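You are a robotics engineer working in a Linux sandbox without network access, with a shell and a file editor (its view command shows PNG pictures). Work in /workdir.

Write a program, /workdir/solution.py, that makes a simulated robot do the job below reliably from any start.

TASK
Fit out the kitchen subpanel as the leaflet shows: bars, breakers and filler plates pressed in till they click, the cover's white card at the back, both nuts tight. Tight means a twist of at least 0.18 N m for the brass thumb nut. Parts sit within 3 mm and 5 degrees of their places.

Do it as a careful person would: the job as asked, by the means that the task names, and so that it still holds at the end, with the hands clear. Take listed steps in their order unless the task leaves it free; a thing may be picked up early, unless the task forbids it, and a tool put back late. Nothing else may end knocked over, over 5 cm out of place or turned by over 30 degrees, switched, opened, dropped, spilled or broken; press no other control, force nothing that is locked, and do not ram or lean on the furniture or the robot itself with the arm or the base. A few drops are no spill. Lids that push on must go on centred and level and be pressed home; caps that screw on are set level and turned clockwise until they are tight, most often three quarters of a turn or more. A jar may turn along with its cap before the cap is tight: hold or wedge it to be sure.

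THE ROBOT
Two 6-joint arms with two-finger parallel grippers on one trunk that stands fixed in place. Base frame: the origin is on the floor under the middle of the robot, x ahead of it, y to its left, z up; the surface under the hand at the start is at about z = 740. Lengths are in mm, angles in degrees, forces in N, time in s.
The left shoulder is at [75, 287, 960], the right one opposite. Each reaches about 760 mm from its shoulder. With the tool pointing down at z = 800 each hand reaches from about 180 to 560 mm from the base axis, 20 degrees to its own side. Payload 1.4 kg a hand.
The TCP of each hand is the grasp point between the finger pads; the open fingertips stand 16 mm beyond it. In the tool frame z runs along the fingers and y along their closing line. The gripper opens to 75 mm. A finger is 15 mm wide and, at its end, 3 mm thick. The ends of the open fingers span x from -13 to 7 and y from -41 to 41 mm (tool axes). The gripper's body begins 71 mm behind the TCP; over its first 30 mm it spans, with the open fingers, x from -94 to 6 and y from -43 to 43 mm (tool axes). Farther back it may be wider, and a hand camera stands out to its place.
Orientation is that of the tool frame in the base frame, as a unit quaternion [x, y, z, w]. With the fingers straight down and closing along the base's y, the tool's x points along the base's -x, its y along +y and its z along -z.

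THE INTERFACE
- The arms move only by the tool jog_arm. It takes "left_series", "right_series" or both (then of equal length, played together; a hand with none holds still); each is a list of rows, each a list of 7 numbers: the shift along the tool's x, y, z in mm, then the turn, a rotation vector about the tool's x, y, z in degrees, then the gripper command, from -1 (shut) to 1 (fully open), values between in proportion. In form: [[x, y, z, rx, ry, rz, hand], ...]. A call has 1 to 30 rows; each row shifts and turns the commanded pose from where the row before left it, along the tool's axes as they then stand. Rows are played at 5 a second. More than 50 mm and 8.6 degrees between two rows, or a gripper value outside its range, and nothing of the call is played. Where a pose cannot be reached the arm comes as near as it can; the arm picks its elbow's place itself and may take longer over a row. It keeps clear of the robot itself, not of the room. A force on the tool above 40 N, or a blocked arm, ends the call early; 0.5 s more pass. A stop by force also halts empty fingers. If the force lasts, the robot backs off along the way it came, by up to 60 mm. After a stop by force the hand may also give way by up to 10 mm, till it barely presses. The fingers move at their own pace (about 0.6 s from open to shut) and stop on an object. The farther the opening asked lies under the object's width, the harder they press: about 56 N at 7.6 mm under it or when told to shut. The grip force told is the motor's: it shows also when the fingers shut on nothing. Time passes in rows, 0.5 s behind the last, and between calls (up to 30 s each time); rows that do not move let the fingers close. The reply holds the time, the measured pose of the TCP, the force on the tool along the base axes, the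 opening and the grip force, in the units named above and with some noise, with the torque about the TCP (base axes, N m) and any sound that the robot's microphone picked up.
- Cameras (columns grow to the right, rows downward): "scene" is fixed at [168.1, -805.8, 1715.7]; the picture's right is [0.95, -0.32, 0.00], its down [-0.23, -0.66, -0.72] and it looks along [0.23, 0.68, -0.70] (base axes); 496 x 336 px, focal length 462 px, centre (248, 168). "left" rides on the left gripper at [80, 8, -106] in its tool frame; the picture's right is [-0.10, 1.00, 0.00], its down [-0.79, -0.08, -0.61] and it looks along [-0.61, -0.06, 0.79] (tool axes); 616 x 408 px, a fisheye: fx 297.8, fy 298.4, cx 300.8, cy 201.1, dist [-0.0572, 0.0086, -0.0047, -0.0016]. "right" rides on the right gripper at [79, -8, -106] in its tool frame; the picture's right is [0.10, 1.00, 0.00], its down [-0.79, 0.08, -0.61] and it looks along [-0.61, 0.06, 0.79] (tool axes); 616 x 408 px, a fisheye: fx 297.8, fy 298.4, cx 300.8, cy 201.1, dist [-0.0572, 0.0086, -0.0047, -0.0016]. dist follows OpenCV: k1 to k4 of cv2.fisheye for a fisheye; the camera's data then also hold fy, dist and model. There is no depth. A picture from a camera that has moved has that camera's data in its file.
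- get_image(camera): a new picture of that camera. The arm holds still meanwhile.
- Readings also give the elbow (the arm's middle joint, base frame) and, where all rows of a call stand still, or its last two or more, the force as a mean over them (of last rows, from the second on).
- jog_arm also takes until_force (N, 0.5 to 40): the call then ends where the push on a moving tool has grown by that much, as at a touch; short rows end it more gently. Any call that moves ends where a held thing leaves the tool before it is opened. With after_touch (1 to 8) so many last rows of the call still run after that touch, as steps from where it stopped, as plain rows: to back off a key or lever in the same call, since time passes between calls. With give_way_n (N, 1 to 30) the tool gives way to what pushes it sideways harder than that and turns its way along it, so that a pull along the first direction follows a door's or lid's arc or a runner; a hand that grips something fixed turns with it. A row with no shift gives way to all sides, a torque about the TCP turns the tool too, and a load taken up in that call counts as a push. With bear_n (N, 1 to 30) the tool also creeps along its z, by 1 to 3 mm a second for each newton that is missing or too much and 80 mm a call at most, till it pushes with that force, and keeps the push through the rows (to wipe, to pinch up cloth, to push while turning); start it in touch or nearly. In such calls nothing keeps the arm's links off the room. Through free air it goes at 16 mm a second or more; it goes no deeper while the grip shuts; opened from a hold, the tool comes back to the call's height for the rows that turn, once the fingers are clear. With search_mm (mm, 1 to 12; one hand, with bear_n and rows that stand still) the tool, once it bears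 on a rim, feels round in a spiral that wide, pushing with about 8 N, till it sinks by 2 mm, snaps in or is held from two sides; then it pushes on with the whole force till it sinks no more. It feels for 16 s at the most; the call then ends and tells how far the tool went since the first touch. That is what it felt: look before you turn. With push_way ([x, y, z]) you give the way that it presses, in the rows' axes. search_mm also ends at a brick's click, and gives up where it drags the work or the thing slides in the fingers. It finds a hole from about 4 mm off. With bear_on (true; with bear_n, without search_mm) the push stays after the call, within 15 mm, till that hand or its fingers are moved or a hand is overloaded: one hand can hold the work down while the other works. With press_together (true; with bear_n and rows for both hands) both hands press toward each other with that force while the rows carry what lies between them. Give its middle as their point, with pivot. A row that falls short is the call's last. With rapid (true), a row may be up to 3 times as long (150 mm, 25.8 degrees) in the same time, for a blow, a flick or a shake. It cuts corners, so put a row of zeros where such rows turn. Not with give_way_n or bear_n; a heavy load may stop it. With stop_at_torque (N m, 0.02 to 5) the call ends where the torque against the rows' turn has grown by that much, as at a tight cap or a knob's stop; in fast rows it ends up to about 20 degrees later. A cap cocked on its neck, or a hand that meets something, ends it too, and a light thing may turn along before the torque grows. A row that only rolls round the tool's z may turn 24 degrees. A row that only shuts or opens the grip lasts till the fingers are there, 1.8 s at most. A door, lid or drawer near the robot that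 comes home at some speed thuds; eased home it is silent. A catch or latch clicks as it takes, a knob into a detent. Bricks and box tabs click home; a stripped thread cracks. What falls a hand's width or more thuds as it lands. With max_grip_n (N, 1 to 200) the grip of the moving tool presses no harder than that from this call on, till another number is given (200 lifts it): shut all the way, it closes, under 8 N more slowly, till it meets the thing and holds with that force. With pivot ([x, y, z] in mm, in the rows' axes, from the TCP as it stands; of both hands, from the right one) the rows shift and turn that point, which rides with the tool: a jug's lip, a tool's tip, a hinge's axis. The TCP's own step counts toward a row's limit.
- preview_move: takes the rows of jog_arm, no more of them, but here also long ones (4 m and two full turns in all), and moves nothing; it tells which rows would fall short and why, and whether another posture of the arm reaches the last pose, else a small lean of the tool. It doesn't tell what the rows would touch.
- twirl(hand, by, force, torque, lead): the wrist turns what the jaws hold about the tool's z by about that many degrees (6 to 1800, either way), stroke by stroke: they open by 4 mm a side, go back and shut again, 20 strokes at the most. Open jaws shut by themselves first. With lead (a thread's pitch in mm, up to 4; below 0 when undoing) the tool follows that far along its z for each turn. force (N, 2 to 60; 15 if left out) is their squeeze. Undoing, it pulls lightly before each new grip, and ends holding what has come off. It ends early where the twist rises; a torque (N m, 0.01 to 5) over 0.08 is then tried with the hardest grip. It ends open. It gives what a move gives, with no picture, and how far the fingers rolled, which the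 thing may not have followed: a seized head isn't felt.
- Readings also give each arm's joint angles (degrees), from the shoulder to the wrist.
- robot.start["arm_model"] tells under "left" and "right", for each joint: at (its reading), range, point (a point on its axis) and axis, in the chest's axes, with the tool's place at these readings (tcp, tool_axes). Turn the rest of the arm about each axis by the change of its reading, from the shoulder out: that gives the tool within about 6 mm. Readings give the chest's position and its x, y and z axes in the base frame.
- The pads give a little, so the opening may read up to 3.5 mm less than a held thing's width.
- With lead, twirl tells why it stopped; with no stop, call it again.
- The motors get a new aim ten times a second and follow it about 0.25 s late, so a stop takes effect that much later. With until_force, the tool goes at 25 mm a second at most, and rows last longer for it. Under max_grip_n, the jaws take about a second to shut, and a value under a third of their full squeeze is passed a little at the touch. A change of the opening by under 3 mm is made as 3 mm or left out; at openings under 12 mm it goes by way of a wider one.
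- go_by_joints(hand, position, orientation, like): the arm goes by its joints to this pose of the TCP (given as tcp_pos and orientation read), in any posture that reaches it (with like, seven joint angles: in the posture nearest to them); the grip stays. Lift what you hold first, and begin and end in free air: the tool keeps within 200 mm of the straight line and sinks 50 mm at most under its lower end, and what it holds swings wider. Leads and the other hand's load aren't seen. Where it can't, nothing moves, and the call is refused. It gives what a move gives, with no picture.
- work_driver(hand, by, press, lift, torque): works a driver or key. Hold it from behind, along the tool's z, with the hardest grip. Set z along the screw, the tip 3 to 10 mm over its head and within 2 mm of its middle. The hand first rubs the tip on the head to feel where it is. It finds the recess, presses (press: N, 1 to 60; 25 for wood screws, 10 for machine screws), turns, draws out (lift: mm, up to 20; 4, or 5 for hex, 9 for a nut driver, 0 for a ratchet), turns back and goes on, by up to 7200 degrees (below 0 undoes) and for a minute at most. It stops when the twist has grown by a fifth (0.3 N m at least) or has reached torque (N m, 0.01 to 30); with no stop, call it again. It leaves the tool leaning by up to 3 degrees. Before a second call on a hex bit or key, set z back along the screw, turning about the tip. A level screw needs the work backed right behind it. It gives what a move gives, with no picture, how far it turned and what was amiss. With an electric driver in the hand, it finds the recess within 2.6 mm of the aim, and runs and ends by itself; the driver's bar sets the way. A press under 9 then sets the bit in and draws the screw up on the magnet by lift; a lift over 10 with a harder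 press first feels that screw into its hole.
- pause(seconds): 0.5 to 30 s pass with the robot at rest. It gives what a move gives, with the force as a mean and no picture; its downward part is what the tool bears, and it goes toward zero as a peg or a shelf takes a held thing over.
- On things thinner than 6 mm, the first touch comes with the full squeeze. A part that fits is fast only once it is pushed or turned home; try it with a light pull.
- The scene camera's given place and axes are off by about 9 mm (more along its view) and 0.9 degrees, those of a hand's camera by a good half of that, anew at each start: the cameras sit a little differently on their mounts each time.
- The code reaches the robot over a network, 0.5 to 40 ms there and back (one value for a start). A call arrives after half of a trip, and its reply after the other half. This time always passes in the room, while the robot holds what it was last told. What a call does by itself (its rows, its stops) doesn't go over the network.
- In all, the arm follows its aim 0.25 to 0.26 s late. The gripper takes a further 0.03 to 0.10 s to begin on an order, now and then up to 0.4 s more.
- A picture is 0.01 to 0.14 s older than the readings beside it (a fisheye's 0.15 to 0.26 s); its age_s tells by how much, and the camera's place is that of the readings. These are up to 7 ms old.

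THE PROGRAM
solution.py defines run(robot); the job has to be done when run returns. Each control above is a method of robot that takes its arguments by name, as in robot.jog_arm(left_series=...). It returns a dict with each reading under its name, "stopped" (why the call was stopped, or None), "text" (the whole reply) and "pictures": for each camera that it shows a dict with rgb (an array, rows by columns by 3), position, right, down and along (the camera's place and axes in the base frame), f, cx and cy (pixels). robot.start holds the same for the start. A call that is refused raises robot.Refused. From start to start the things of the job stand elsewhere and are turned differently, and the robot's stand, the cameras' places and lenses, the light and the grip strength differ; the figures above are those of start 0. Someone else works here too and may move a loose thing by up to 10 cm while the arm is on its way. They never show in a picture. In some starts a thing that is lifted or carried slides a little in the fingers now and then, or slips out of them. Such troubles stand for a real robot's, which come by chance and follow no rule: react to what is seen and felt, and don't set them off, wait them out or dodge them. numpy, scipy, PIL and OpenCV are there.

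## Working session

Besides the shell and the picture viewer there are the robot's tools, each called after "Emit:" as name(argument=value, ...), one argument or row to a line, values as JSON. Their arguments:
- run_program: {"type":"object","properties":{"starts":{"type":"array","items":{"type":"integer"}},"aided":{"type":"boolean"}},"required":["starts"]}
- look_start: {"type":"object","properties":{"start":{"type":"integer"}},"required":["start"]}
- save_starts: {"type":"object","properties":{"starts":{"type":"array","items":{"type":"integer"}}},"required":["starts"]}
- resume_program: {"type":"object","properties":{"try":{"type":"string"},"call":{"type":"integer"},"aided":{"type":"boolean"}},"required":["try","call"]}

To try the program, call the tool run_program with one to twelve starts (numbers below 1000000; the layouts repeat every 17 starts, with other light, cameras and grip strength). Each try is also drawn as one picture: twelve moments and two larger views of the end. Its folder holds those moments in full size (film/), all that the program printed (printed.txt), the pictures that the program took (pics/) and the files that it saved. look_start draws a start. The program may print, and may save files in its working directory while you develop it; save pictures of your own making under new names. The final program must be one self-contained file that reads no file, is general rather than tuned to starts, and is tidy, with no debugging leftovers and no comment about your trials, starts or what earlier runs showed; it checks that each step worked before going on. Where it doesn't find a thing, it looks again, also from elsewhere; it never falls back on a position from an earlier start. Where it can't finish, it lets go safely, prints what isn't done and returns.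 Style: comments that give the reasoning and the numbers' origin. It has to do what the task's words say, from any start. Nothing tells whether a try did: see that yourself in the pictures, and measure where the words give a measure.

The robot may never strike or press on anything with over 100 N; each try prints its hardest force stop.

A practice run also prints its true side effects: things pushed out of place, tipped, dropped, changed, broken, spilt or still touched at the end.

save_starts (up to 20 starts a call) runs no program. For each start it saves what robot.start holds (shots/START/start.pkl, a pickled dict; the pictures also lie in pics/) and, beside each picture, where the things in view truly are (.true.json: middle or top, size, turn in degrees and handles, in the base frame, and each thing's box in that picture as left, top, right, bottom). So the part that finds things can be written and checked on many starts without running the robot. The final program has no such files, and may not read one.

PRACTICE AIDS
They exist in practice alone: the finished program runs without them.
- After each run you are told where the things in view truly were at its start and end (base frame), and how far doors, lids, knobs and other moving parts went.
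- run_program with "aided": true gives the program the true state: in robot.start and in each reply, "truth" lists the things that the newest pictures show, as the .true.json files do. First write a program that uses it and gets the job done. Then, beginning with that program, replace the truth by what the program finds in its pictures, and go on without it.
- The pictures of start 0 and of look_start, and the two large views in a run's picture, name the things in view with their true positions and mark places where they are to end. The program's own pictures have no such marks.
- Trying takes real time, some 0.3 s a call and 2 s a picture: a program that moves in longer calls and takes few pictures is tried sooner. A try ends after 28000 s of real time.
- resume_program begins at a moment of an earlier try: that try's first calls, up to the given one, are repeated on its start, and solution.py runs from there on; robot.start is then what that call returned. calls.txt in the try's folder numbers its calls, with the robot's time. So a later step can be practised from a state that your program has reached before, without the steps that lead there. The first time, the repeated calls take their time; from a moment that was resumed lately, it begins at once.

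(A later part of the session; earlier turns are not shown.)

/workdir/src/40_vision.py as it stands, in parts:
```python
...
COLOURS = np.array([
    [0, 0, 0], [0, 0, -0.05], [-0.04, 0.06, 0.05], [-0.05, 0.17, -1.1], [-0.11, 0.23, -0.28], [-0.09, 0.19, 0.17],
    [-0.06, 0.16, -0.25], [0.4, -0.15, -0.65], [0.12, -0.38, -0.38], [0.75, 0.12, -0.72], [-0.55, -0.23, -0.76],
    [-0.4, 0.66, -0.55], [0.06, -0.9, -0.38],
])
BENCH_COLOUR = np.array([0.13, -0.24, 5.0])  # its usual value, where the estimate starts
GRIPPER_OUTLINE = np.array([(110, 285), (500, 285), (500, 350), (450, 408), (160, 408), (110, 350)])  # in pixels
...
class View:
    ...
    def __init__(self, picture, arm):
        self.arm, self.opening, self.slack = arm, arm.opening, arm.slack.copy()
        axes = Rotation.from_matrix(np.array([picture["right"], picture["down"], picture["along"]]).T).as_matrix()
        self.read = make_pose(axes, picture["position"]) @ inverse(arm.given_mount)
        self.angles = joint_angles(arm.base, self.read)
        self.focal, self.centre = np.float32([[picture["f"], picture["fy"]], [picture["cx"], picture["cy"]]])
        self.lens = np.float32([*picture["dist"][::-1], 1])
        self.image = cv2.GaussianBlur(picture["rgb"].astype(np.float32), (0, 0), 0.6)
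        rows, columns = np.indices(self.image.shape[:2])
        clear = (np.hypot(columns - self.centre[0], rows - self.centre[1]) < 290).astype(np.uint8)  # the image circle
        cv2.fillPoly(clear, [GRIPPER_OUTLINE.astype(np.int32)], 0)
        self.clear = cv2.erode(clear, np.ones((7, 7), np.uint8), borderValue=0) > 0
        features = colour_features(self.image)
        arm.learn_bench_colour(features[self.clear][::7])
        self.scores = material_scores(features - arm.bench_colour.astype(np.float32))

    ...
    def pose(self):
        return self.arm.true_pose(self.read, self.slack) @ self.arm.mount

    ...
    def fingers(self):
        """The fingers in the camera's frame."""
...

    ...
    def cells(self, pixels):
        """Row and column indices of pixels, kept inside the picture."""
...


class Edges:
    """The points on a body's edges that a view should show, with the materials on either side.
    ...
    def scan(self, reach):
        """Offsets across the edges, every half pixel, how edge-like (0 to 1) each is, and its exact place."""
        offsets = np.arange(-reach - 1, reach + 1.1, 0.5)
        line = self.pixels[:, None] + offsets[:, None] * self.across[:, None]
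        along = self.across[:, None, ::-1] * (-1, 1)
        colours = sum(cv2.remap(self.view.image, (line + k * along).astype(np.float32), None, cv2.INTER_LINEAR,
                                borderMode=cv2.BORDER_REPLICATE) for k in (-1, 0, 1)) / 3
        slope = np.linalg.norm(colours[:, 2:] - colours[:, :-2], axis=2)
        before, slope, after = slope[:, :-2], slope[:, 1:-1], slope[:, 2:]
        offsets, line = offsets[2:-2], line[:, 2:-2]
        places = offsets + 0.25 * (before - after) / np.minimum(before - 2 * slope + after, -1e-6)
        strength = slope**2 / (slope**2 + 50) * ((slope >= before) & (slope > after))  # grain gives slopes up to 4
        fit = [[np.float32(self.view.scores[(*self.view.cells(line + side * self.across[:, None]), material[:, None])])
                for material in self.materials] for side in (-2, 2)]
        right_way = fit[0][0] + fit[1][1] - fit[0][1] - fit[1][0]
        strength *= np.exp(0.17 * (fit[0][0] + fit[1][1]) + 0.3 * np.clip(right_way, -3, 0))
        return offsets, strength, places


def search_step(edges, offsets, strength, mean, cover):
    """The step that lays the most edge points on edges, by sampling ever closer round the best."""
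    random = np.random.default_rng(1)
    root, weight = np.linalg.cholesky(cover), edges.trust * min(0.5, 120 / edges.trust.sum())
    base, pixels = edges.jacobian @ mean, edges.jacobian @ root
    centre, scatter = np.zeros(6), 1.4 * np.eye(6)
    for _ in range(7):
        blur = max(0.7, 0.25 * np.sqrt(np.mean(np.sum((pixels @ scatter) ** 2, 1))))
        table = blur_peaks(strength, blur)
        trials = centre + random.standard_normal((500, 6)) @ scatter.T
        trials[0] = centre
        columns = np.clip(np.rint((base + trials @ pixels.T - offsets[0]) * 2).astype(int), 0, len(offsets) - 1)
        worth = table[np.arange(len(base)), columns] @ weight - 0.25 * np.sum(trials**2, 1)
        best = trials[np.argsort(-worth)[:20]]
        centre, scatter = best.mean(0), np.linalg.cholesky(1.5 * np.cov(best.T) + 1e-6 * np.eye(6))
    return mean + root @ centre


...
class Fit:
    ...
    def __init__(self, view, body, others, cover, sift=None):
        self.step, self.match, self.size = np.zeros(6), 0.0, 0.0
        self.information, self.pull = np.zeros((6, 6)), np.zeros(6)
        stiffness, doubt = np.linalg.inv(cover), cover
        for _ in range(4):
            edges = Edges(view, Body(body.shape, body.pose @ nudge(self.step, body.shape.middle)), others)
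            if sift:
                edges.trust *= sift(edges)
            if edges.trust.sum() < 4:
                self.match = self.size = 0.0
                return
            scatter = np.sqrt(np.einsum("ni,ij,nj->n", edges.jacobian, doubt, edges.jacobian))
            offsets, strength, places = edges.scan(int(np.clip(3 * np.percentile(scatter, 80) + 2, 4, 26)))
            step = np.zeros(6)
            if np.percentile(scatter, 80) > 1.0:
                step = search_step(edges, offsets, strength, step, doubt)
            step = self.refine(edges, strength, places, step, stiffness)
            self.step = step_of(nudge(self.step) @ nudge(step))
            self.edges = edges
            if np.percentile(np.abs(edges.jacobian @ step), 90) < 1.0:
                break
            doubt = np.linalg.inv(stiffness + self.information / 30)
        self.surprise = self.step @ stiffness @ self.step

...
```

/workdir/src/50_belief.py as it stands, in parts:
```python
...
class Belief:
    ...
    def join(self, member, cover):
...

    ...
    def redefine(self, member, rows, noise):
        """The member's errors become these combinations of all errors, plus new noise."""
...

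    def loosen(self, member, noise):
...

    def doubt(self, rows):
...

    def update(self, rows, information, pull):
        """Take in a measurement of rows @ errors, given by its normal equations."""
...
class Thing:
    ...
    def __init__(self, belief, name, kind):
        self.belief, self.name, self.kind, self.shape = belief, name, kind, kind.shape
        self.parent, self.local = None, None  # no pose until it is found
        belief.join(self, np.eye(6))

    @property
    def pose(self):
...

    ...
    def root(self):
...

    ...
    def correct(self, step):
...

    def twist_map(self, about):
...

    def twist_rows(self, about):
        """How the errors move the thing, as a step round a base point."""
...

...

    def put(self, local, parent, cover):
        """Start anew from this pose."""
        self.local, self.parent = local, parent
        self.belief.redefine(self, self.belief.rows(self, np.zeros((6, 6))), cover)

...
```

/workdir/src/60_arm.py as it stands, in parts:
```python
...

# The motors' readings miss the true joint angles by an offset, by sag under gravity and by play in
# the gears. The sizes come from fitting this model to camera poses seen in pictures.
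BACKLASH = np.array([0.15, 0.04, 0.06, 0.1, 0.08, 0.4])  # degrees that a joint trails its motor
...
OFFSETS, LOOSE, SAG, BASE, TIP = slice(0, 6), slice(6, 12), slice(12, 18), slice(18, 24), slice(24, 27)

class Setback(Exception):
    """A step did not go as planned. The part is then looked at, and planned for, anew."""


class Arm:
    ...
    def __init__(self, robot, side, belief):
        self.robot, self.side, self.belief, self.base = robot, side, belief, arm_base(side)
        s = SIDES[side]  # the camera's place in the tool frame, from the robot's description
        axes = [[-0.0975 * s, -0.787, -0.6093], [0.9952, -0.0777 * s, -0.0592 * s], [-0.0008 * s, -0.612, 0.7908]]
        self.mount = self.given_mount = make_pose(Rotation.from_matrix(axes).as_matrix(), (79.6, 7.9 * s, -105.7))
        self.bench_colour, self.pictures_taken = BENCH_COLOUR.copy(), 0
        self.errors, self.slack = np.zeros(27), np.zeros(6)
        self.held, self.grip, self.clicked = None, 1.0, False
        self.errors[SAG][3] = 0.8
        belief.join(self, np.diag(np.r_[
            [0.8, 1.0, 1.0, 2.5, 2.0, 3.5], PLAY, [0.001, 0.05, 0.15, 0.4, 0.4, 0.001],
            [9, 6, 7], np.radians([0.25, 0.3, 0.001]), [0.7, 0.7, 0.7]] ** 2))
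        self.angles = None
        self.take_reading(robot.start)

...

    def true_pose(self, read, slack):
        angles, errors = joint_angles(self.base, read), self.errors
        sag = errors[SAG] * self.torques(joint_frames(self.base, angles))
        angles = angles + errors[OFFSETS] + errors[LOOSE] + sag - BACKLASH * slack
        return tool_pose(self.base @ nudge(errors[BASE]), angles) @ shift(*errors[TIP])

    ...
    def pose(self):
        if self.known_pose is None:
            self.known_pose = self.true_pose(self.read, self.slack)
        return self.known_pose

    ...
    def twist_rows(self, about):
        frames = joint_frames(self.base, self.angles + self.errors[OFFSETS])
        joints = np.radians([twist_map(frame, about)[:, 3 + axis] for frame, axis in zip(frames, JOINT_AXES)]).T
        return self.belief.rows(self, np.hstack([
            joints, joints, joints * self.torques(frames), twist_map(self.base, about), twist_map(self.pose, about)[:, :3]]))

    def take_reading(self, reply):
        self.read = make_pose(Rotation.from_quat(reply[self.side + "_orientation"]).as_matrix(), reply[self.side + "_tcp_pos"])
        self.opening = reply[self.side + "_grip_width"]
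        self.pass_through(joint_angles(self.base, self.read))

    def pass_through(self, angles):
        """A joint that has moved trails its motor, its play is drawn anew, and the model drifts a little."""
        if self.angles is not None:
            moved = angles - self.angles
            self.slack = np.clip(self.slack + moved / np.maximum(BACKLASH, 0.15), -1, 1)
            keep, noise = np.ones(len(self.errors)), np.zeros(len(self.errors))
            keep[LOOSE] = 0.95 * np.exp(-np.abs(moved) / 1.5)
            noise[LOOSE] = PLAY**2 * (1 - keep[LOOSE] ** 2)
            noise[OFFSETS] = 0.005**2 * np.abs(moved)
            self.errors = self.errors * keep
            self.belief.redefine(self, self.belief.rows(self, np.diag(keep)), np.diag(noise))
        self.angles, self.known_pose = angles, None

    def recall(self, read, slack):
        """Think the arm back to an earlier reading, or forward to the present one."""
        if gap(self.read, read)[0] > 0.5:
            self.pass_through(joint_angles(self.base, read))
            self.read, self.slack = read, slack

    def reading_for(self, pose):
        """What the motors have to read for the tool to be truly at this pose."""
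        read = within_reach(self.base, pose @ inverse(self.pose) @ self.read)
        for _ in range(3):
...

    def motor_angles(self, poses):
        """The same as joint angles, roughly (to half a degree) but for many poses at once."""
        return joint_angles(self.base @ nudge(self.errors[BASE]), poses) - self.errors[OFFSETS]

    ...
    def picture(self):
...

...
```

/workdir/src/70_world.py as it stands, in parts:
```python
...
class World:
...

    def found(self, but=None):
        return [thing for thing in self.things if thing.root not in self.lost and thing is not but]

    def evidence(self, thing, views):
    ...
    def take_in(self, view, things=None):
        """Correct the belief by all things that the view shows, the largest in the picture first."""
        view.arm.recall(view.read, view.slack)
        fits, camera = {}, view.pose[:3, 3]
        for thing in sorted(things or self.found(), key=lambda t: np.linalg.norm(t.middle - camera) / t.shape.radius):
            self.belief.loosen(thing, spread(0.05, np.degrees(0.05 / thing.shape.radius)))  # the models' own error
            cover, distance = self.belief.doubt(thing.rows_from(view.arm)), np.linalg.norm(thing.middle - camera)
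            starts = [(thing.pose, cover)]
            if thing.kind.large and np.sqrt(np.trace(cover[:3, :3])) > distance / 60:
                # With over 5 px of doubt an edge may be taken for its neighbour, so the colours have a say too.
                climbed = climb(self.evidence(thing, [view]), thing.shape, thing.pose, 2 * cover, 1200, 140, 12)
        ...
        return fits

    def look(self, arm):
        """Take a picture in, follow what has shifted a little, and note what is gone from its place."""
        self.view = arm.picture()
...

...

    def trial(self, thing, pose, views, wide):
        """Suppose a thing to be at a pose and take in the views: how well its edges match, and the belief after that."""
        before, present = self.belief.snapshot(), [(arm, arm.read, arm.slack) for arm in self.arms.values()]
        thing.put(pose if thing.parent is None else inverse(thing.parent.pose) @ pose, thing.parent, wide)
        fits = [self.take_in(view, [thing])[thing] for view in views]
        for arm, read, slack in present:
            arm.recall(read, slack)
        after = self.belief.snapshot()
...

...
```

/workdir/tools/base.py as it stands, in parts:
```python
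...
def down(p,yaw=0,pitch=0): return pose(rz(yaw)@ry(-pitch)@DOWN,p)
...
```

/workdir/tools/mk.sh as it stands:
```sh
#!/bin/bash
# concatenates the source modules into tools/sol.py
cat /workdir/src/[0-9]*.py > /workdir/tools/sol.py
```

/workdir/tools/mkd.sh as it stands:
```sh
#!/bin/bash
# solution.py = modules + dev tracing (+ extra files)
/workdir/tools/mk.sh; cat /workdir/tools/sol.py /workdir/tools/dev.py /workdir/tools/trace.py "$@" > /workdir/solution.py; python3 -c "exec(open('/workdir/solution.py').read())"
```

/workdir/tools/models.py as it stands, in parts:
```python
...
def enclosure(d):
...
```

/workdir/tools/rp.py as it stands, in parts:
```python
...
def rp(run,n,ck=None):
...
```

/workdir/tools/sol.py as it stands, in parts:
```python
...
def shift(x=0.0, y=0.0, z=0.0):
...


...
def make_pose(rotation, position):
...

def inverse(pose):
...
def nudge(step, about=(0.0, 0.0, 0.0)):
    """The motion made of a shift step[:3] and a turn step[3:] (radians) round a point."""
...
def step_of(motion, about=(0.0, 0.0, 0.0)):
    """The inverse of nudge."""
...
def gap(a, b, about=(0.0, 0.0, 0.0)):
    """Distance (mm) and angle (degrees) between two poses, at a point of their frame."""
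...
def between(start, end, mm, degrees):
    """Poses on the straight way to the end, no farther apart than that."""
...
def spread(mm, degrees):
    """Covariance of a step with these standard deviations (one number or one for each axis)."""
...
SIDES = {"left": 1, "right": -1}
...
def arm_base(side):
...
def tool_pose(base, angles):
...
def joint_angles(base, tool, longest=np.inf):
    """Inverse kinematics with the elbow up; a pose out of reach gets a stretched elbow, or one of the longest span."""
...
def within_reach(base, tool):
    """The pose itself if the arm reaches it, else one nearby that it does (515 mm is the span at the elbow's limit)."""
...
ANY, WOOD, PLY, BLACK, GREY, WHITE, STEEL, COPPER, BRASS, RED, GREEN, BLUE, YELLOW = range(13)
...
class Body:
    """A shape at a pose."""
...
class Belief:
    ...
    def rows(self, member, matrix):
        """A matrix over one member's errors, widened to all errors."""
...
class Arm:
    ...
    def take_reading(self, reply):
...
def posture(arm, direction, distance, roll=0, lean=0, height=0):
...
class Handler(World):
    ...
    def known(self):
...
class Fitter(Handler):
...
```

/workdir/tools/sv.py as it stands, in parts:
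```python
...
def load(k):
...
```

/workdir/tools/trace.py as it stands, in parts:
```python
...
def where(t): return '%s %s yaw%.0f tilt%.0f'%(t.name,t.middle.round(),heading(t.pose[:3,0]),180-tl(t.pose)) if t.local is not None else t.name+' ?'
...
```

View /workdir/v/a.png

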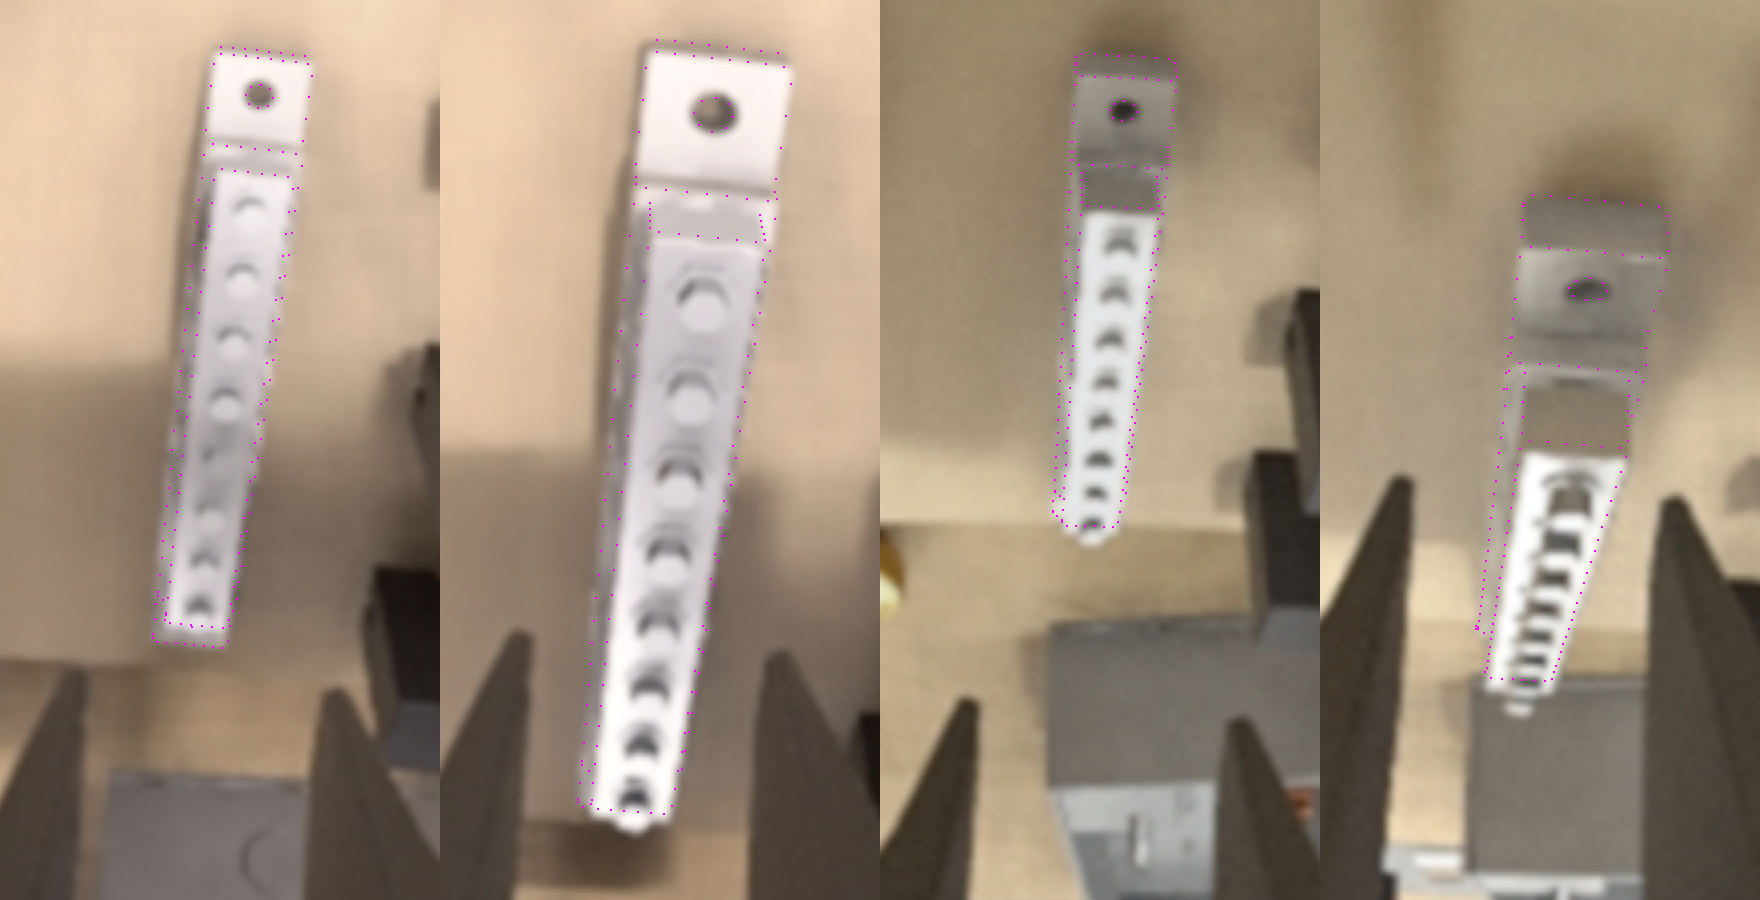

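```bash
cd /workdir; cat > tools/x10.py <<'EOF'

def _run(robot):
    w=Fitter(robot);rng=np.random.default_rng(1);out=[]
    for arm in w.arms.values():
        cmd=[arm.read.copy()];s=SIDES[arm.side]
        def go(path,tag):
            a=arm.read;c0=cmd[0];rows=[]
            for b in path:
                st=step_of(inverse(cmd[0])@b);rows.append([*st[:3].tolist(),*np.degrees(st[3:]).tolist(),0.]);cmd[0]=b
            r=robot.jog_arm(**{arm.side+'_series':rows});arm.take_reading(r)
            out.append((arm.side,tag,c0,cmd[0],a,arm.read,r[arm.side+'_ft_force'],r['t'],r['stopped']))
        for P in(posture(arm,-15,340,0,0,-70),posture(arm,-5,450,40*0,-10,-70),posture(arm,10,380,70,20,-60)):
            go(between(cmd[0],P,30,6)+[P],'big')
            for k in range(24):
                T=P@nudge(rng.normal(0,[2.5]*3+[.008]*3));go([T,T],'small')
            for k in range(8):
                U=shift(0,0,15)@P;go([U,U],'up');go([P,P],'down')
            for k in range(6):
                q=joint_angles(arm.base,P);U=tool_pose(arm.base,q+[1.5,-1.5,-1.5,2,2,2]);go([U,P,P],'loop')
        U=posture(arm,30,260);go(between(cmd[0],U,30,6),'big')
    pickle.dump(out,open('fr.pkl','wb'))
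EOF
tools/mkd.sh tools/x10.py
```

```text
(no output)
```

Emit:
run_program(
  starts=[1],
  aided=true,
)

```text
start 1: the program ran to its end; ended at 289 s after 284 calls; force stops 0; side effects: none; picture: runs/024_start1/film.png
truly, at the start (base frame, mm): subpanel enclosure middle [355.0, 49.0, 775.0], turned 3.0 degrees; subpanel cover middle [388.0, 440.0, 753.0], turned -18.0 degrees; black double breaker middle [295.0, -127.0, 782.0], turned -90.0 degrees; red single breaker middle [405.0, -117.0, 782.0], turned -90.0 degrees; red single breaker middle [295.0, -250.0, 782.0], turned -90.0 degrees; yellow single breaker middle [405.0, -223.0, 782.0], turned -90.0 degrees; blue single breaker middle [295.0, -195.0, 782.0], turned -90.0 degrees; green single breaker middle [405.0, -170.0, 782.0], turned -90.0 degrees; blue single breaker middle [295.0, -305.0, 782.0], turned -90.0 degrees; white neutral bar middle [480.0, -168.0, 761.0], turned -90.0 degrees; green ground bar middle [553.0, -248.0, 756.0], turned -154.0 degrees; white filler plate middle [397.0, -270.0, 756.0], turned -90.0 degrees; white filler plate middle [397.0, -320.0, 756.0], turned -90.0 degrees; brass thumb nut middle [497.0, -312.0, 757.0], turned -168.0 degrees; brass thumb nut middle [544.0, 5.0, 748.0], turned 57.0 degrees; breaker carrier middle [390.0, -215.0, 748.0], turned -90.0 degrees
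truly, at the end (base frame, mm): subpanel enclosure middle [355.0, 49.0, 775.0], turned 3.0 degrees; subpanel cover middle [388.0, 440.0, 753.0], turned -18.0 degrees; black double breaker middle [295.0, -127.0, 782.0], turned -90.0 degrees; red single breaker middle [405.0, -117.0, 782.0], turned -90.0 degrees; red single breaker middle [295.0, -250.0, 782.0], turned -90.0 degrees; yellow single breaker middle [405.0, -223.0, 782.0], turned -90.0 degrees; blue single breaker middle [295.0, -195.0, 782.0], turned -90.0 degrees; green single breaker middle [405.0, -170.0, 782.0], turned -90.0 degrees; blue single breaker middle [295.0, -305.0, 782.0], turned -90.0 degrees; white neutral bar middle [480.0, -168.0, 761.0], turned -90.0 degrees; green ground bar middle [553.0, -248.0, 756.0], turned -154.0 degrees; white filler plate middle [397.0, -270.0, 756.0], turned -90.0 degrees; white filler plate middle [397.0, -320.0, 756.0], turned -90.0 degrees; brass thumb nut middle [497.0, -312.0, 757.0], turned -168.0 degrees; brass thumb nut middle [544.0, 5.0, 748.0], turned 57.0 degrees; breaker carrier middle [390.0, -215.0, 748.0], turned -90.0 degrees
```

```bash
cd /workdir; cat > tools/t26.py <<'EOF'
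exec(open('/workdir/tools/rp.py').read())
np.set_printoptions(precision=2,formatter={'float':lambda x:'%5.2f'%x})
D=pickle.load(open(glob.glob('runs/024*/fr.pkl')[0],'rb'))
for side,tag,c0,c1,m0,m1,F,t,st in D[47:94]:
    b=arm_base(side);q=[joint_angles(b,T) for T in(c0,c1,m0,m1)]
    print(tag[:3],'dc',q[1]-q[0],'dm',q[3]-q[2],'lag',q[1]-q[3],(m1-c1)[:3,3].round(1))
EOF
python3 tools/t26.py
```

```text
big dc [10.00 15.92 -26.52  0.60 -0.00 -0.00] dm [ 9.69 15.49 -25.61  0.11  0.08 -0.30] lag [ 0.07  0.62 -0.67  0.26 -0.22  0.02] [-1.20  0.20  1.70]
sma dc [-0.01 -0.23  0.32  0.04 -0.19  0.54] dm [ 0.01  0.18 -0.44  0.48 -0.11  0.23] lag [ 0.05  0.21  0.09 -0.18 -0.31  0.32] [-0.00  0.70  2.00]
sma dc [-0.39 -0.72  0.79 -0.38  0.68 -0.89] dm [-0.18 -0.29  0.77 -0.35  0.30 -0.65] lag [-0.16 -0.22  0.11 -0.21  0.07  0.08] [-0.60  1.20 -1.10]
sma dc [ 0.46  1.91 -4.08  2.76 -0.49  0.40] dm [ 0.29  1.03 -3.30  2.15 -0.22  0.30] lag [ 0.01  0.67 -0.67  0.39 -0.20  0.18] [-0.50  0.70  2.10]
sma dc [ 0.11  0.68  0.48 -0.66 -0.32 -0.32] dm [ 0.07  0.96 -0.12 -0.04 -0.15  0.06] lag [ 0.05  0.39 -0.07 -0.23 -0.37 -0.20] [-0.80  0.60  2.70]
sma dc [-0.20 -1.27  1.75 -1.40  0.29  0.21] dm [-0.07 -0.40  1.14 -1.08  0.02 -0.04] lag [-0.07 -0.48  0.54 -0.55 -0.10  0.06] [-0.40  1.00 -1.20]
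sma dc [ 0.03  1.04 -2.17  1.44  0.58 -0.56] dm [-0.05  0.12 -1.37  0.69  0.45 -0.46] lag [ 0.01  0.43 -0.26  0.20  0.03 -0.04] [ 0.20 -0.20  2.20]
sma dc [ 0.57 -1.41  2.46 -0.93 -1.95  0.56] dm [ 0.50 -0.60  2.07 -0.50 -1.78  0.23] lag [ 0.08 -0.38  0.13 -0.23 -0.14  0.29] [-0.80  0.10 -2.30]
sma dc [-0.57  0.02 -0.53 -0.11  1.33 -0.52] dm [-0.36 -0.17 -0.78  0.07  1.20 -0.20] lag [-0.13 -0.19  0.38 -0.41  0.00 -0.03] [-0.10  1.00  0.20]
sma dc [-1.11 -0.03  1.13 -0.36  1.00  1.59] dm [-1.08 -0.08  1.73 -0.79  0.96  1.24] lag [-0.16 -0.14 -0.22  0.02  0.05  0.32] [-1.00  1.50 -2.00]
sma dc [ 1.10 -0.59  1.98 -2.39 -1.85 -1.18] dm [ 0.83 -0.49  1.57 -2.09 -1.59 -0.82] lag [ 0.11 -0.25  0.18 -0.28 -0.22 -0.04] [-0.70 -0.20 -1.10]
sma dc [ 0.32  0.32 -2.41  2.13  0.01 -0.01] dm [ 0.14  0.35 -3.11  2.53  0.12  0.08] lag [ 0.29 -0.27  0.88 -0.68 -0.32 -0.14] [ 0.60 -1.50  1.80]
sma dc [-0.55 -0.17  0.97 -0.42  1.21  0.94] dm [-0.08 -0.20  1.67 -0.85  0.83  0.47] lag [-0.18 -0.24  0.18 -0.26  0.06  0.33] [-0.40  1.50 -1.00]
sma dc [ 0.16  0.53 -1.05  0.45 -0.31 -1.03] dm [ 0.07  0.19 -1.15  0.49 -0.04 -0.65] lag [-0.10  0.10  0.28 -0.30 -0.21 -0.05] [ 0.20  1.30  2.00]
sma dc [-0.06 -0.66  0.96 -0.74  0.28  0.17] dm [-0.03 -0.18  1.08 -1.01  0.13  0.13] lag [-0.13 -0.38  0.16 -0.03 -0.06 -0.01] [ 0.20  1.20 -2.20]
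sma dc [ 0.07  1.20 -1.56  0.76 -0.44  1.09] dm [ 0.01  0.78 -1.93  1.13 -0.39  0.83] lag [-0.07  0.04  0.53 -0.40 -0.11  0.25] [ 0.80  1.00  2.60]
sma dc [ 0.33 -1.52  1.76 -0.38 -0.23 -0.74] dm [ 0.18 -1.11  2.76 -1.06 -0.08 -0.40] lag [ 0.08 -0.37 -0.47  0.28 -0.26 -0.08] [-1.40  0.20 -4.80]
sma dc [-0.55  1.87 -2.32  1.61  1.18  0.30] dm [-0.33  0.73 -2.09  1.29  0.96  0.14] lag [-0.14  0.78 -0.70  0.60 -0.05  0.09] [ 0.40  1.30  2.70]
sma dc [ 0.53 -0.16 -0.21 -0.62 -0.97 -0.78] dm [ 0.40  0.27 -0.52 -0.15 -1.11 -0.65] lag [-0.00  0.34 -0.40  0.13  0.09 -0.04] [-0.80 -0.20  0.90]
sma dc [-0.56 -1.32  3.02 -1.94  0.46  0.48] dm [-0.35 -0.19  1.95 -1.16  0.50  0.43] lag [-0.21 -0.78  0.67 -0.65  0.05  0.01] [-0.50  1.60 -2.90]
sma dc [ 0.39 -0.88  0.65 -0.18 -0.57  0.13] dm [ 0.16 -1.05  1.05 -0.70 -0.21 -0.03] lag [ 0.02 -0.61  0.28 -0.14 -0.30  0.18] [ 0.00  0.90 -3.30]
sma dc [-0.46  1.86 -2.72  2.08  0.38  0.40] dm [-0.33  0.84 -2.38  1.91  0.31  0.76] lag [-0.12  0.42 -0.05  0.03 -0.23 -0.19] [ 0.50  1.40  2.90]
sma dc [ 1.03 -0.82 -0.04  0.14 -1.62 -1.10] dm [ 0.66 -0.02 -0.12  0.08 -1.42 -1.12] lag [ 0.25 -0.38  0.02  0.09 -0.43 -0.17] [-0.00 -0.90 -2.80]
sma dc [-0.53 -0.07  0.63  0.13  1.23  0.39] dm [-0.30 -0.13  0.33  0.19  0.94  0.10] lag [ 0.02 -0.33  0.33  0.04 -0.14  0.12] [ 1.30  0.30 -1.00]
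sma dc [ 0.14  0.56 -0.59 -0.27  0.06 -0.03] dm [ 0.14  0.26 -0.34 -0.16 -0.00 -0.02] lag [ 0.02 -0.02  0.07 -0.07 -0.08  0.11] [ 0.00  0.10  0.10]
up dc [-0.25 -0.34 -2.29  2.54  0.24 -0.06] dm [-0.11 -0.03 -2.32  2.57 -0.00 -0.01] lag [-0.12 -0.34  0.10 -0.10  0.17  0.05] [-0.30  0.50 -2.10]
dow dc [ 0.00  0.20  3.08 -3.27  0.00  0.00] dm [ 0.05  0.04  2.98 -3.25  0.00 -0.05] lag [-0.17 -0.18  0.20 -0.13  0.17  0.11] [ 0.20  0.90 -0.50]
up dc [ 0.00 -0.20 -3.08  3.27  0.00  0.00] dm [-0.02 -0.11 -2.38  2.84 -0.01  0.03] lag [-0.15 -0.27 -0.50  0.30  0.18  0.08] [-1.10  0.80 -4.20]
dow dc [ 0.00  0.20  3.08 -3.27  0.00  0.00] dm [ 0.02  0.12  2.14 -2.61  0.01 -0.03] lag [-0.17 -0.19  0.44 -0.36  0.17  0.11] [ 0.30  0.90  0.50]
up dc [ 0.00 -0.20 -3.08  3.27  0.00  0.00] dm [-0.02 -0.09 -2.36  2.81 -0.01  0.03] lag [-0.15 -0.29 -0.28  0.10  0.18  0.08] [-1.00  0.80 -3.40]
dow dc [ 0.00  0.20  3.08 -3.27  0.00  0.00] dm [-0.00  0.00  2.36 -2.72 -0.10  0.01] lag [-0.15 -0.10  0.44 -0.45  0.28  0.07] [ 0.00  0.40  1.20]
up dc [ 0.00 -0.20 -3.08  3.27  0.00  0.00] dm [ 0.00 -0.06 -2.35  2.65  0.10 -0.01] lag [-0.15 -0.24 -0.28  0.17  0.17  0.08] [-0.70  0.80 -3.00]
dow dc [ 0.00  0.20  3.08 -3.27  0.00  0.00] dm [-0.04  0.04  2.76 -2.92  0.01  0.03] lag [-0.11 -0.08  0.04 -0.19  0.16  0.05] [-0.70  0.50 -0.40]
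up dc [ 0.00 -0.20 -3.08  3.27  0.00  0.00] dm [-0.01  0.09 -2.97  3.01 -0.00  0.01] lag [-0.11 -0.36 -0.07  0.08  0.17  0.04] [-0.30  0.40 -3.00]
dow dc [ 0.00  0.20  3.08 -3.27  0.00  0.00] dm [-0.01 -0.04  2.75 -2.95  0.01  0.01] lag [-0.09 -0.13  0.26 -0.25  0.15  0.03] [ 0.00  0.30  0.20]
up dc [ 0.00 -0.20 -3.08  3.27  0.00  0.00] dm [ 0.03  0.06 -2.68  2.96 -0.01  0.09] lag [-0.12 -0.39 -0.14  0.06  0.16 -0.06] [-0.70  0.50 -3.50]
dow dc [ 0.00  0.20  3.08 -3.27  0.00  0.00] dm [ 0.01 -0.11  2.66 -2.90  0.01 -0.02] lag [-0.14 -0.08  0.28 -0.31  0.15 -0.04] [-0.10  0.60  0.60]
up dc [ 0.00 -0.20 -3.08  3.27  0.00  0.00] dm [-0.01  0.22 -2.95  3.08 -0.01  0.01] lag [-0.13 -0.50  0.15 -0.11  0.16 -0.06] [-0.30  0.50 -3.10]
dow dc [ 0.00  0.20  3.08 -3.27  0.00  0.00] dm [-0.02 -0.30  2.93 -3.20  0.03  0.02] lag [-0.10  0.00  0.30 -0.18  0.14 -0.07] [ 0.60  0.30  1.30]
up dc [ 0.00 -0.20 -3.08  3.27  0.00  0.00] dm [ 0.01  0.17 -3.09  3.26 -0.02 -0.01] lag [-0.12 -0.37  0.32 -0.17  0.15 -0.06] [ 0.30  0.40 -1.40]
dow dc [ 0.00  0.20  3.08 -3.27  0.00  0.00] dm [ 0.01 -0.07  3.02 -3.07  0.00 -0.01] lag [-0.13 -0.11  0.37 -0.37  0.15 -0.05] [ 0.00  0.50  0.80]
loo dc [ 0.00  0.00  0.00  0.00  0.00  0.00] dm [ 0.05 -0.16  0.04 -0.22  0.26  0.16] lag [-0.17  0.05  0.33 -0.16 -0.11 -0.21] [ 1.00  1.40  1.80]
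loo dc [ 0.00  0.00  0.00  0.00  0.00  0.00] dm [ 0.06 -0.04 -0.31  0.36  0.10 -0.07] lag [-0.23  0.09  0.64 -0.52 -0.21 -0.15] [ 1.00  2.20  3.50]
loo dc [ 0.00  0.00  0.00  0.00  0.00  0.00] dm [ 0.10 -0.20  0.91 -0.60 -0.15 -0.20] lag [-0.33  0.29 -0.27  0.08 -0.06  0.05] [-0.30  2.80  1.00]
loo dc [ 0.00  0.00  0.00  0.00  0.00  0.00] dm [-0.07 -0.09 -0.44  0.31  0.25  0.04] lag [-0.26  0.38  0.17 -0.22 -0.31  0.01] [ 0.50  2.90  3.60]
loo dc [ 0.00  0.00  0.00  0.00  0.00  0.00] dm [ 0.05 -0.15  0.51 -0.26 -0.36 -0.02] lag [-0.31  0.53 -0.34  0.03  0.04  0.03] [-0.60  2.40  2.50]
loo dc [ 0.00  0.00  0.00  0.00  0.00  0.00] dm [-0.03  0.06  0.22 -0.27  0.12  0.02] lag [-0.29  0.47 -0.56  0.31 -0.08  0.01] [-0.50  2.50  1.10]
```

```bash
cd /workdir; cat > tools/t27.py <<'EOF'
exec(open('/workdir/tools/rp.py').read())
from scipy.optimize import least_squares
np.set_printoptions(precision=2,formatter={'float':lambda x:'%5.2f'%x})
D=pickle.load(open(glob.glob('runs/024*/fr.pkl')[0],'rb'))
Q=np.array([[joint_angles(arm_base(d[0]),T) for T in d[2:6]] for d in D]);tags=np.array([d[1] for d in D])
B=np.array([arm_base(d[0]) for d in D])
def cart(q): 
    return (tool_pose(B,q)-tool_pose(B,Q[:,3]))[:,:3,3]
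def rep(n,q):
    e=cart(q);print(n,*[(t,e[tags==t].std(0) if 0 else np.sqrt((e[tags==t]**2).mean(0))) for t in('small','up','down','big')])
dc,dm=Q[:,1]-Q[:,0],Q[:,3]-Q[:,2]
rep('plain',Q[:,2]+dc)
def model(p):
    d,soft=p[:6],np.abs(p[6:12])+.01;s=np.zeros(6);out=[]
    for k in range(len(D)):
        s1=s+(np.sign(dm[k])-s)*(1-np.exp(-np.abs(dm[k])/soft)) if tags[k]!='loop' else np.array([-1,1,1,-1,-1,-1.])
        out.append(Q[k,2]+dc[k]-d*(s1-s));s=s1
    return np.array(out)
ok=np.isin(tags,('small','up','down'))
f=least_squares(lambda p:np.r_[cart(model(p))[ok].ravel(),(model(p)-Q[:,3])[ok].ravel()*2],np.r_[.13,.4,.4,.3,.18,.17,[.3]*6]);print(f.x);rep('dahl',model(f.x))
def model2(p):
    dz=np.array([(d[5]-d[4])[:3,3] for d in D]);s=np.zeros(3);out=[]
    for k in range(len(D)):
        n=np.linalg.norm(dz[k]);s1=s+(dz[k]/(n+1e-6)-s)*(1-np.exp(-n/abs(p[2])))
        out.append((D[k][3]-D[k][2]-D[k][5]+D[k][4])[:3,3]-p[[0,0,1]]*(s1-s));s=s1
    return np.array(out)
f=least_squares(lambda p:model2(p)[ok].ravel(),[1,2,1]);print(f.x);e=model2(f.x);print(*[(t,np.sqrt((e[tags==t]**2).mean(0))) for t in('small','up','down','big')])
L=np.array([(d[5]-d[3])[:3,3] for d in D])
for k in range(0,len(D),1):
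    if tags[k] in('big','down') : print(D[k][0][0],tags[k][:3],L[k],end=' | ' if tags[k]=='down' else '\n')
EOF
python3 tools/t27.py | cut -c1-330
```

```text
plain ('small', array([ 0.81,  1.12,  2.75])) ('up', array([ 1.25,  0.65,  4.66])) ('down', array([ 1.51,  0.58,  4.96])) ('big', array([ 1.33,  1.14,  2.87]))
[ 0.12  0.45  0.36  0.24  0.10  0.11  0.20  0.20  0.75  0.45  0.09  0.17]
dahl ('small', array([ 1.02,  0.74,  1.97])) ('up', array([ 0.60,  0.59,  2.38])) ('down', array([ 0.66,  0.55,  2.59])) ('big', array([ 1.54,  1.01,  2.11]))
[ 0.13  2.09  4.57]
('small', array([ 0.81,  1.09,  3.42])) ('up', array([ 1.37,  0.67,  1.91])) ('down', array([ 1.43,  0.56,  1.93])) ('big', array([ 1.18,  1.42,  2.58]))
l big [-1.21  1.50  0.50]
l dow [ 0.49 -1.00  2.50] | l dow [-0.01 -0.40  2.20] | l dow [-0.01 -0.70  1.90] | l dow [ 0.69 -0.70  3.10] | l dow [-0.71 -0.40  2.00] | l dow [-0.01 -0.80  3.10] | l dow [-0.81 -0.70  1.60] | l dow [-0.01 -0.90  2.50] | l big [-1.19  0.22  1.70]
l dow [ 0.21  0.92 -0.50] | l dow [ 0.31  0.92  0.50] | l dow [ 0.01  0.42  1.20] | l dow [-0.69  0.52 -0.40] | l dow [ 0.01  0.32  0.20] | l dow [-0.09  0.62  0.60] | l dow [ 0.61  0.32  1.30] | l dow [ 0.01  0.52  0.80] | l big [-0.13  0.21 -2.60]
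l dow [ 0.87  1.01  2.30] | l dow [ 0.37  0.71  1.90] | l dow [ 0.57  1.31  2.60] | l dow [ 1.17  0.61  2.90] | l dow [ 0.77  0.91  2.70] | l dow [ 0.57  0.61  2.50] | l dow [ 0.67  0.81  2.20] | l dow [ 1.27  1.31  3.30] | l big [ 1.33  0.40 -0.20]
r big [-1.91 -0.40  1.40]
r dow [ 0.99  0.20  2.80] | r dow [ 1.09  0.00  2.70] | r dow [ 0.59 -0.10  2.30] | r dow [ 1.19  0.20  2.40] | r dow [ 1.59  0.10  2.60] | r dow [ 1.89  0.50  2.90] | r dow [ 0.99  0.10  1.80] | r dow [ 0.79  0.10  3.00] | r big [ 0.41 -0.12  1.40]
r dow [ 0.51  0.38 -1.30] | r dow [ 0.71  0.58  0.10] | r dow [ 1.51 -0.22  1.70] | r dow [ 1.61  0.18  2.00] | r dow [ 0.31  0.38  0.40] | r dow [ 0.81  0.28  1.00] | r dow [ 1.11 -0.32  0.80] | r dow [ 1.21 -0.32  1.30] | r big [ 0.87  0.29 -2.70]
r dow [ 1.97  0.59  3.80] | r dow [ 1.77  0.59  3.10] | r dow [ 1.97  0.29  3.00] | r dow [ 1.67  0.09  2.50] | r dow [ 1.97  0.29  2.70] | r dow [ 0.87 -0.21  1.70] | r dow [ 2.27 -0.01  3.20] | r dow [ 1.07  0.29  2.60] | r big [ 1.23 -0.20 -0.30]
```

```bash
cd /workdir
python3 - <<'EOF'
import re
def sub(f,a,b,n=1):
    s=open(f).read();assert a in s,(f,a);open(f,'w').write(s.replace(a,b) if n==0 else s.replace(a,b,n))
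f='src/60_arm.py'
s=open(f).read()
i=s.index("# The motors' readings miss");j=s.index("class Setback")
s=s[:i]+'''# The motors' readings miss the true joint angles by an offset, by play in the gears and by sag under
# gravity; the arm's base and the hand are a little off too. The sizes of these errors come from
# fitting this model to camera poses seen in pictures, which it then gives to 1 mm and 0.2 degrees.
OFFSETS, LOOSE, SAG, BASE, HAND = (slice(6 * k, 6 * k + 6) for k in range(5))
PLAY = np.array([0.08, 0.07, 0.12, 0.15, 0.15, 0.15])  # degrees
ARM_DOUBT = np.r_[[0.8, 1.0, 1.0, 2.5, 2.0, 3.5], PLAY, [0, 0.05, 0.15, 0.4, 0.4, 0],
                  [9, 6, 7], np.radians([0.4, 1.0, 0]), [0.7, 0.7, 0.7], np.radians([0.3, 0.3, 0])]
USUAL_SAG = (0, 0, 0.1, 0.6, 0.6, 0)  # degrees for each N m
LINK_MASSES = (0.0, 1.2, 1.0, 0.35, 0.35, 0.7)  # kg, rough: they only scale the sag
LINK_MIDDLES = ((0, 0, 0), (0, 0, 132), (122, 0, 30), (0, 0, 0), (0, 0, 0), (-4, 0, -56))


'''+s[j:]
i=s.index("        self.errors, self.slack = np.zeros(27)");j=s.index("        self.take_reading(robot.start)")
s=s[:i]+'''        self.held, self.grip, self.clicked = None, 1.0, False
        self.errors, self.angles = np.zeros(len(ARM_DOUBT)), None
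        self.errors[SAG] = USUAL_SAG
        belief.join(self, np.diag(ARM_DOUBT**2))
'''+s[j:]
s=s.replace("def true_pose(self, read, slack):","def true_pose(self, read):").replace(" + sag - BACKLASH * slack"," + sag").replace("@ shift(*errors[TIP])","@ nudge(errors[HAND])").replace("self.true_pose(self.read, self.slack)","self.true_pose(self.read)").replace("twist_map(self.pose, about)[:, :3]]))","twist_map(self.pose, about)]))")
i=s.index("    def take_reading");j=s.index("    def motor_angles")
s=s[:i]+'''    def take_reading(self, reply):
        self.opening = reply[self.side + "_grip_width"]
        self.stand_at(make_pose(Rotation.from_quat(reply[self.side + "_orientation"]).as_matrix(), reply[self.side + "_tcp_pos"]))

    def stand_at(self, read):
        """The play of each joint that has moved is drawn anew, and the model drifts a little."""
        angles = joint_angles(self.base, read)
        moved = np.abs(angles - (angles if self.angles is None else self.angles))
        keep, noise = np.ones(len(self.errors)), np.zeros(len(self.errors))
        keep[LOOSE] = np.exp(-moved / 2)
        noise[LOOSE], noise[OFFSETS] = PLAY**2 * (1 - keep[LOOSE] ** 2), 0.005**2 * moved
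        self.belief.redefine(self, self.belief.rows(self, np.diag(keep)), np.diag(noise))
        self.errors, self.read, self.angles, self.known_pose = self.errors * keep, read, angles, None

    def recall(self, read):
        """Think the arm back to an earlier reading, or forward to the present one."""
        if gap(self.read, read)[0] > 0.5:
            self.stand_at(read)

    def reading_for(self, pose):
        """What the motors have to read for the tool to be truly at this pose."""
        read = within_reach(self.base, pose @ inverse(self.pose) @ self.read)
        for _ in range(3):
            read = within_reach(self.base, read @ inverse(self.true_pose(read)) @ pose)
        return read

'''+s[j:]
open(f,'w').write(s)

f='src/40_vision.py'
sub(f,"self.arm, self.opening, self.slack = arm, arm.opening, arm.slack.copy()","self.arm, self.opening = arm, arm.opening")
sub(f,"self.arm.true_pose(self.read, self.slack)","self.arm.true_pose(self.read)")
sub(f,'''        fit = [[np.float32(self.view.scores[(*self.view.cells(line + side * self.across[:, None]), material[:, None])])
                for material in self.materials] for side in (-2, 2)]
        right_way = fit[0][0] + fit[1][1] - fit[0][1] - fit[1][0]
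        strength *= np.exp(0.17 * (fit[0][0] + fit[1][1]) + 0.3 * np.clip(right_way, -3, 0))
''','''        sides = [self.view.cells(line + side * self.across[:, None]) for side in (-2, 2)]

        def fit(materials):
            return sum(np.float32(self.view.scores[(*cells, stuff[:, None])]) for cells, stuff in zip(sides, materials))

        shaded = np.where(self.depth < 220, IN_SHADE[self.materials], self.materials)  # so near, the hand's shadow may fall
        right, wrong = (np.maximum(fit(self.materials[::way]), fit(shaded[::way]) - 0.5) for way in (1, -1))
        strength *= np.exp(0.17 * right + 0.3 * np.clip(right - wrong, -3, 0))
''')
sub(f,"BENCH_COLOUR = ","IN_SHADE = np.array([{WHITE: GREY, GREY: BLACK, STEEL: BLACK}.get(stuff, stuff) for stuff in range(len(COLOURS))])\nBENCH_COLOUR = ")
sub(f,'''def search_step(edges, offsets, strength, mean, cover):''','''def search_step(jacobian, trust, offsets, strength, cover):''')
sub(f,'''edges.trust * min(0.5, 120 / edges.trust.sum())
    base, pixels = edges.jacobian @ mean, edges.jacobian @ root
    centre, scatter = np.zeros(6), 1.4 * np.eye(6)''','''trust * min(0.5, 120 / trust.sum())
    pixels, centre, scatter = jacobian @ root, np.zeros(6), 1.4 * np.eye(6)''')
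sub(f,"(base + trials @ pixels.T - offsets[0])","(trials @ pixels.T - offsets[0])")
sub(f,"np.arange(len(base))","np.arange(len(trust))")
sub(f,"    return mean + root @ centre","    return root @ centre")
sub(f,"search_step(edges, offsets, strength, step, doubt)","search_step(edges.jacobian, edges.trust, offsets, strength, doubt)")

f='src/50_belief.py'
sub(f,'''    def put(self, local''','''    def doubt_in(self, frame, cover):
        """A covariance of steps in the axes of any frame, as one of the thing's own errors."""
        rows = np.linalg.solve(self.twist_map(frame[:3, 3]), twist_map(frame, frame[:3, 3]))
        return rows @ cover @ rows.T

    def sliding(self, mm):
        """The covariance of a slide by about so much: between the pads if a hand holds it, else over the ground."""
        degrees = np.degrees(mm / self.shape.radius)
        if self.root.parent is None:
            return self.doubt_in(shift(*self.middle), spread([mm, mm, mm / 10], [degrees / 10, degrees / 10, degrees]))
        if self.kind.large:  # its weight also tips it across the pads
            return self.doubt_in(self.parent.pose, spread(mm, 2 * mm))
        return self.doubt_in(self.parent.pose @ shift(z=10), spread([mm, 0.4, mm], [0.7, 1.3 * mm, 0.7]))

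    def put(self, local''')
sub(f,"        self.parent, self.local = None, None  # no pose until it is found\n","        self.parent, self.local = None, None  # no pose until it is found\n        self.as_gripped = None  # where it sat in the hand at the first look\n")

f='src/70_world.py'
s=open(f).read()
s=s.replace("view.arm.recall(view.read, view.slack)","view.arm.recall(view.read)").replace("[(arm, arm.read, arm.slack) for arm in self.arms.values()]","[(arm, arm.read) for arm in self.arms.values()]").replace("""        for arm, read, slack in present:
            arm.recall(read, slack)""","""        for arm, read in present:
            arm.recall(read)""")
i=s.index("    def look(self, arm)");j=s.index("    def trial(")
s=s[:i]+'''    def take_bearings(self, view):
        """After a long move the camera may be so far off that one edge is taken for the next. All things at once tell."""
        about, camera = view.pose[:3, 3], inverse(view.pose)
        bodies = {thing: Body(thing.shape, camera @ thing.pose) for thing in self.found()}
        rows = self.enclosure.twist_rows(about) - view.arm.twist_rows(about)
        if np.trace(self.belief.doubt(rows)[:3, :3]) < 1:
            return
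        edges = {thing: Edges(view, body, [other for other in bodies.values() if other is not body] + view.fingers(), 120)
                 for thing, body in bodies.items() if thing.root.parent is None}
        edges = {thing: some for thing, some in edges.items() if len(some.trust)}
        if sum(some.trust.sum() for some in edges.values()) > 40:
            jacobian = np.vstack([some.jacobian @ np.linalg.inv(thing.twist_map(about)) for thing, some in edges.items()])
            trust, scans = np.hstack([some.trust for some in edges.values()]), [some.scan(24) for some in edges.values()]
            step = search_step(jacobian, trust, scans[0][0], np.vstack([scan[1] for scan in scans]), 3 * self.belief.doubt(rows))
            information = jacobian.T @ (jacobian * trust[:, None]) * 4 / trust.sum()  # it counts as four points good to a pixel
            self.belief.update(rows, information, information @ step)

    def look(self, arm, reach=240):
        """Take a picture in. Of the things within reach, follow those that have shifted and note those that are gone."""
        view, held = arm.picture(), arm.held
        self.view = view
        self.take_bearings(view)
        if held:
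            # Every picture shows a held part from the same side and so has the same small bias, which must not add up.
            if held.as_gripped is not None:
                held.put(held.as_gripped, arm, held.sliding(0.9))
            if self.follow(held):
                held.as_gripped = None
        fits = self.take_in(view)
        if held and held.as_gripped is None:
            held.as_gripped = held.local
        for thing in self.known():
            if thing.parent is None and np.linalg.norm(thing.middle - view.pose[:3, 3]) < reach + thing.shape.radius / 2:
                fit = fits.get(thing) or self.fit(view, thing, thing.pose, thing.sliding(0.5))
                if fit.size > 20 and fit.match < 0.45 and self.follow(thing):
                    fit = fits[thing] = self.take_in(view, [thing])[thing]
                if fit.size > 20 and fit.match < (0.15 if thing.kind.key == PLY else 0.3):  # plywood on wood hardly shows
                    self.lost.add(thing)
                elif fit.size > 20 and fit.match > 0.55:
                    self.lost.discard(thing)
        return fits

    def follow(self, thing):
        """Adopt a pose some mm away if that matches the latest picture clearly better."""
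        tight, wide = (self.fit(self.view, thing, thing.pose, thing.sliding(mm)) for mm in (0.8, 4))
        if wide.match < max(tight.match + 0.08 + 4 / (wide.size + 1), 0.5) or wide.size < tight.size / 2:
            return False
        thing.correct(wide.step)
        self.belief.loosen(thing, thing.sliding(2))
        return True

'''+s[j:]
s=s.replace('''    def found(self, but=None):
        return [thing for thing in self.things if thing.root not in self.lost and thing is not but]
''','''    def known(self, but=None):
        """The things that have been seen, though some may have been moved since."""
        return [thing for thing in self.things if thing.local is not None and thing is not but]

    def found(self, but=None):
        return [thing for thing in self.known(but) if thing.root not in self.lost]
''')
open(f,'w').write(s)
EOF
grep -n "slack" src/*.py | grep -v "kind.slack\|self.slack = spread"
```

```text
(no output)
```

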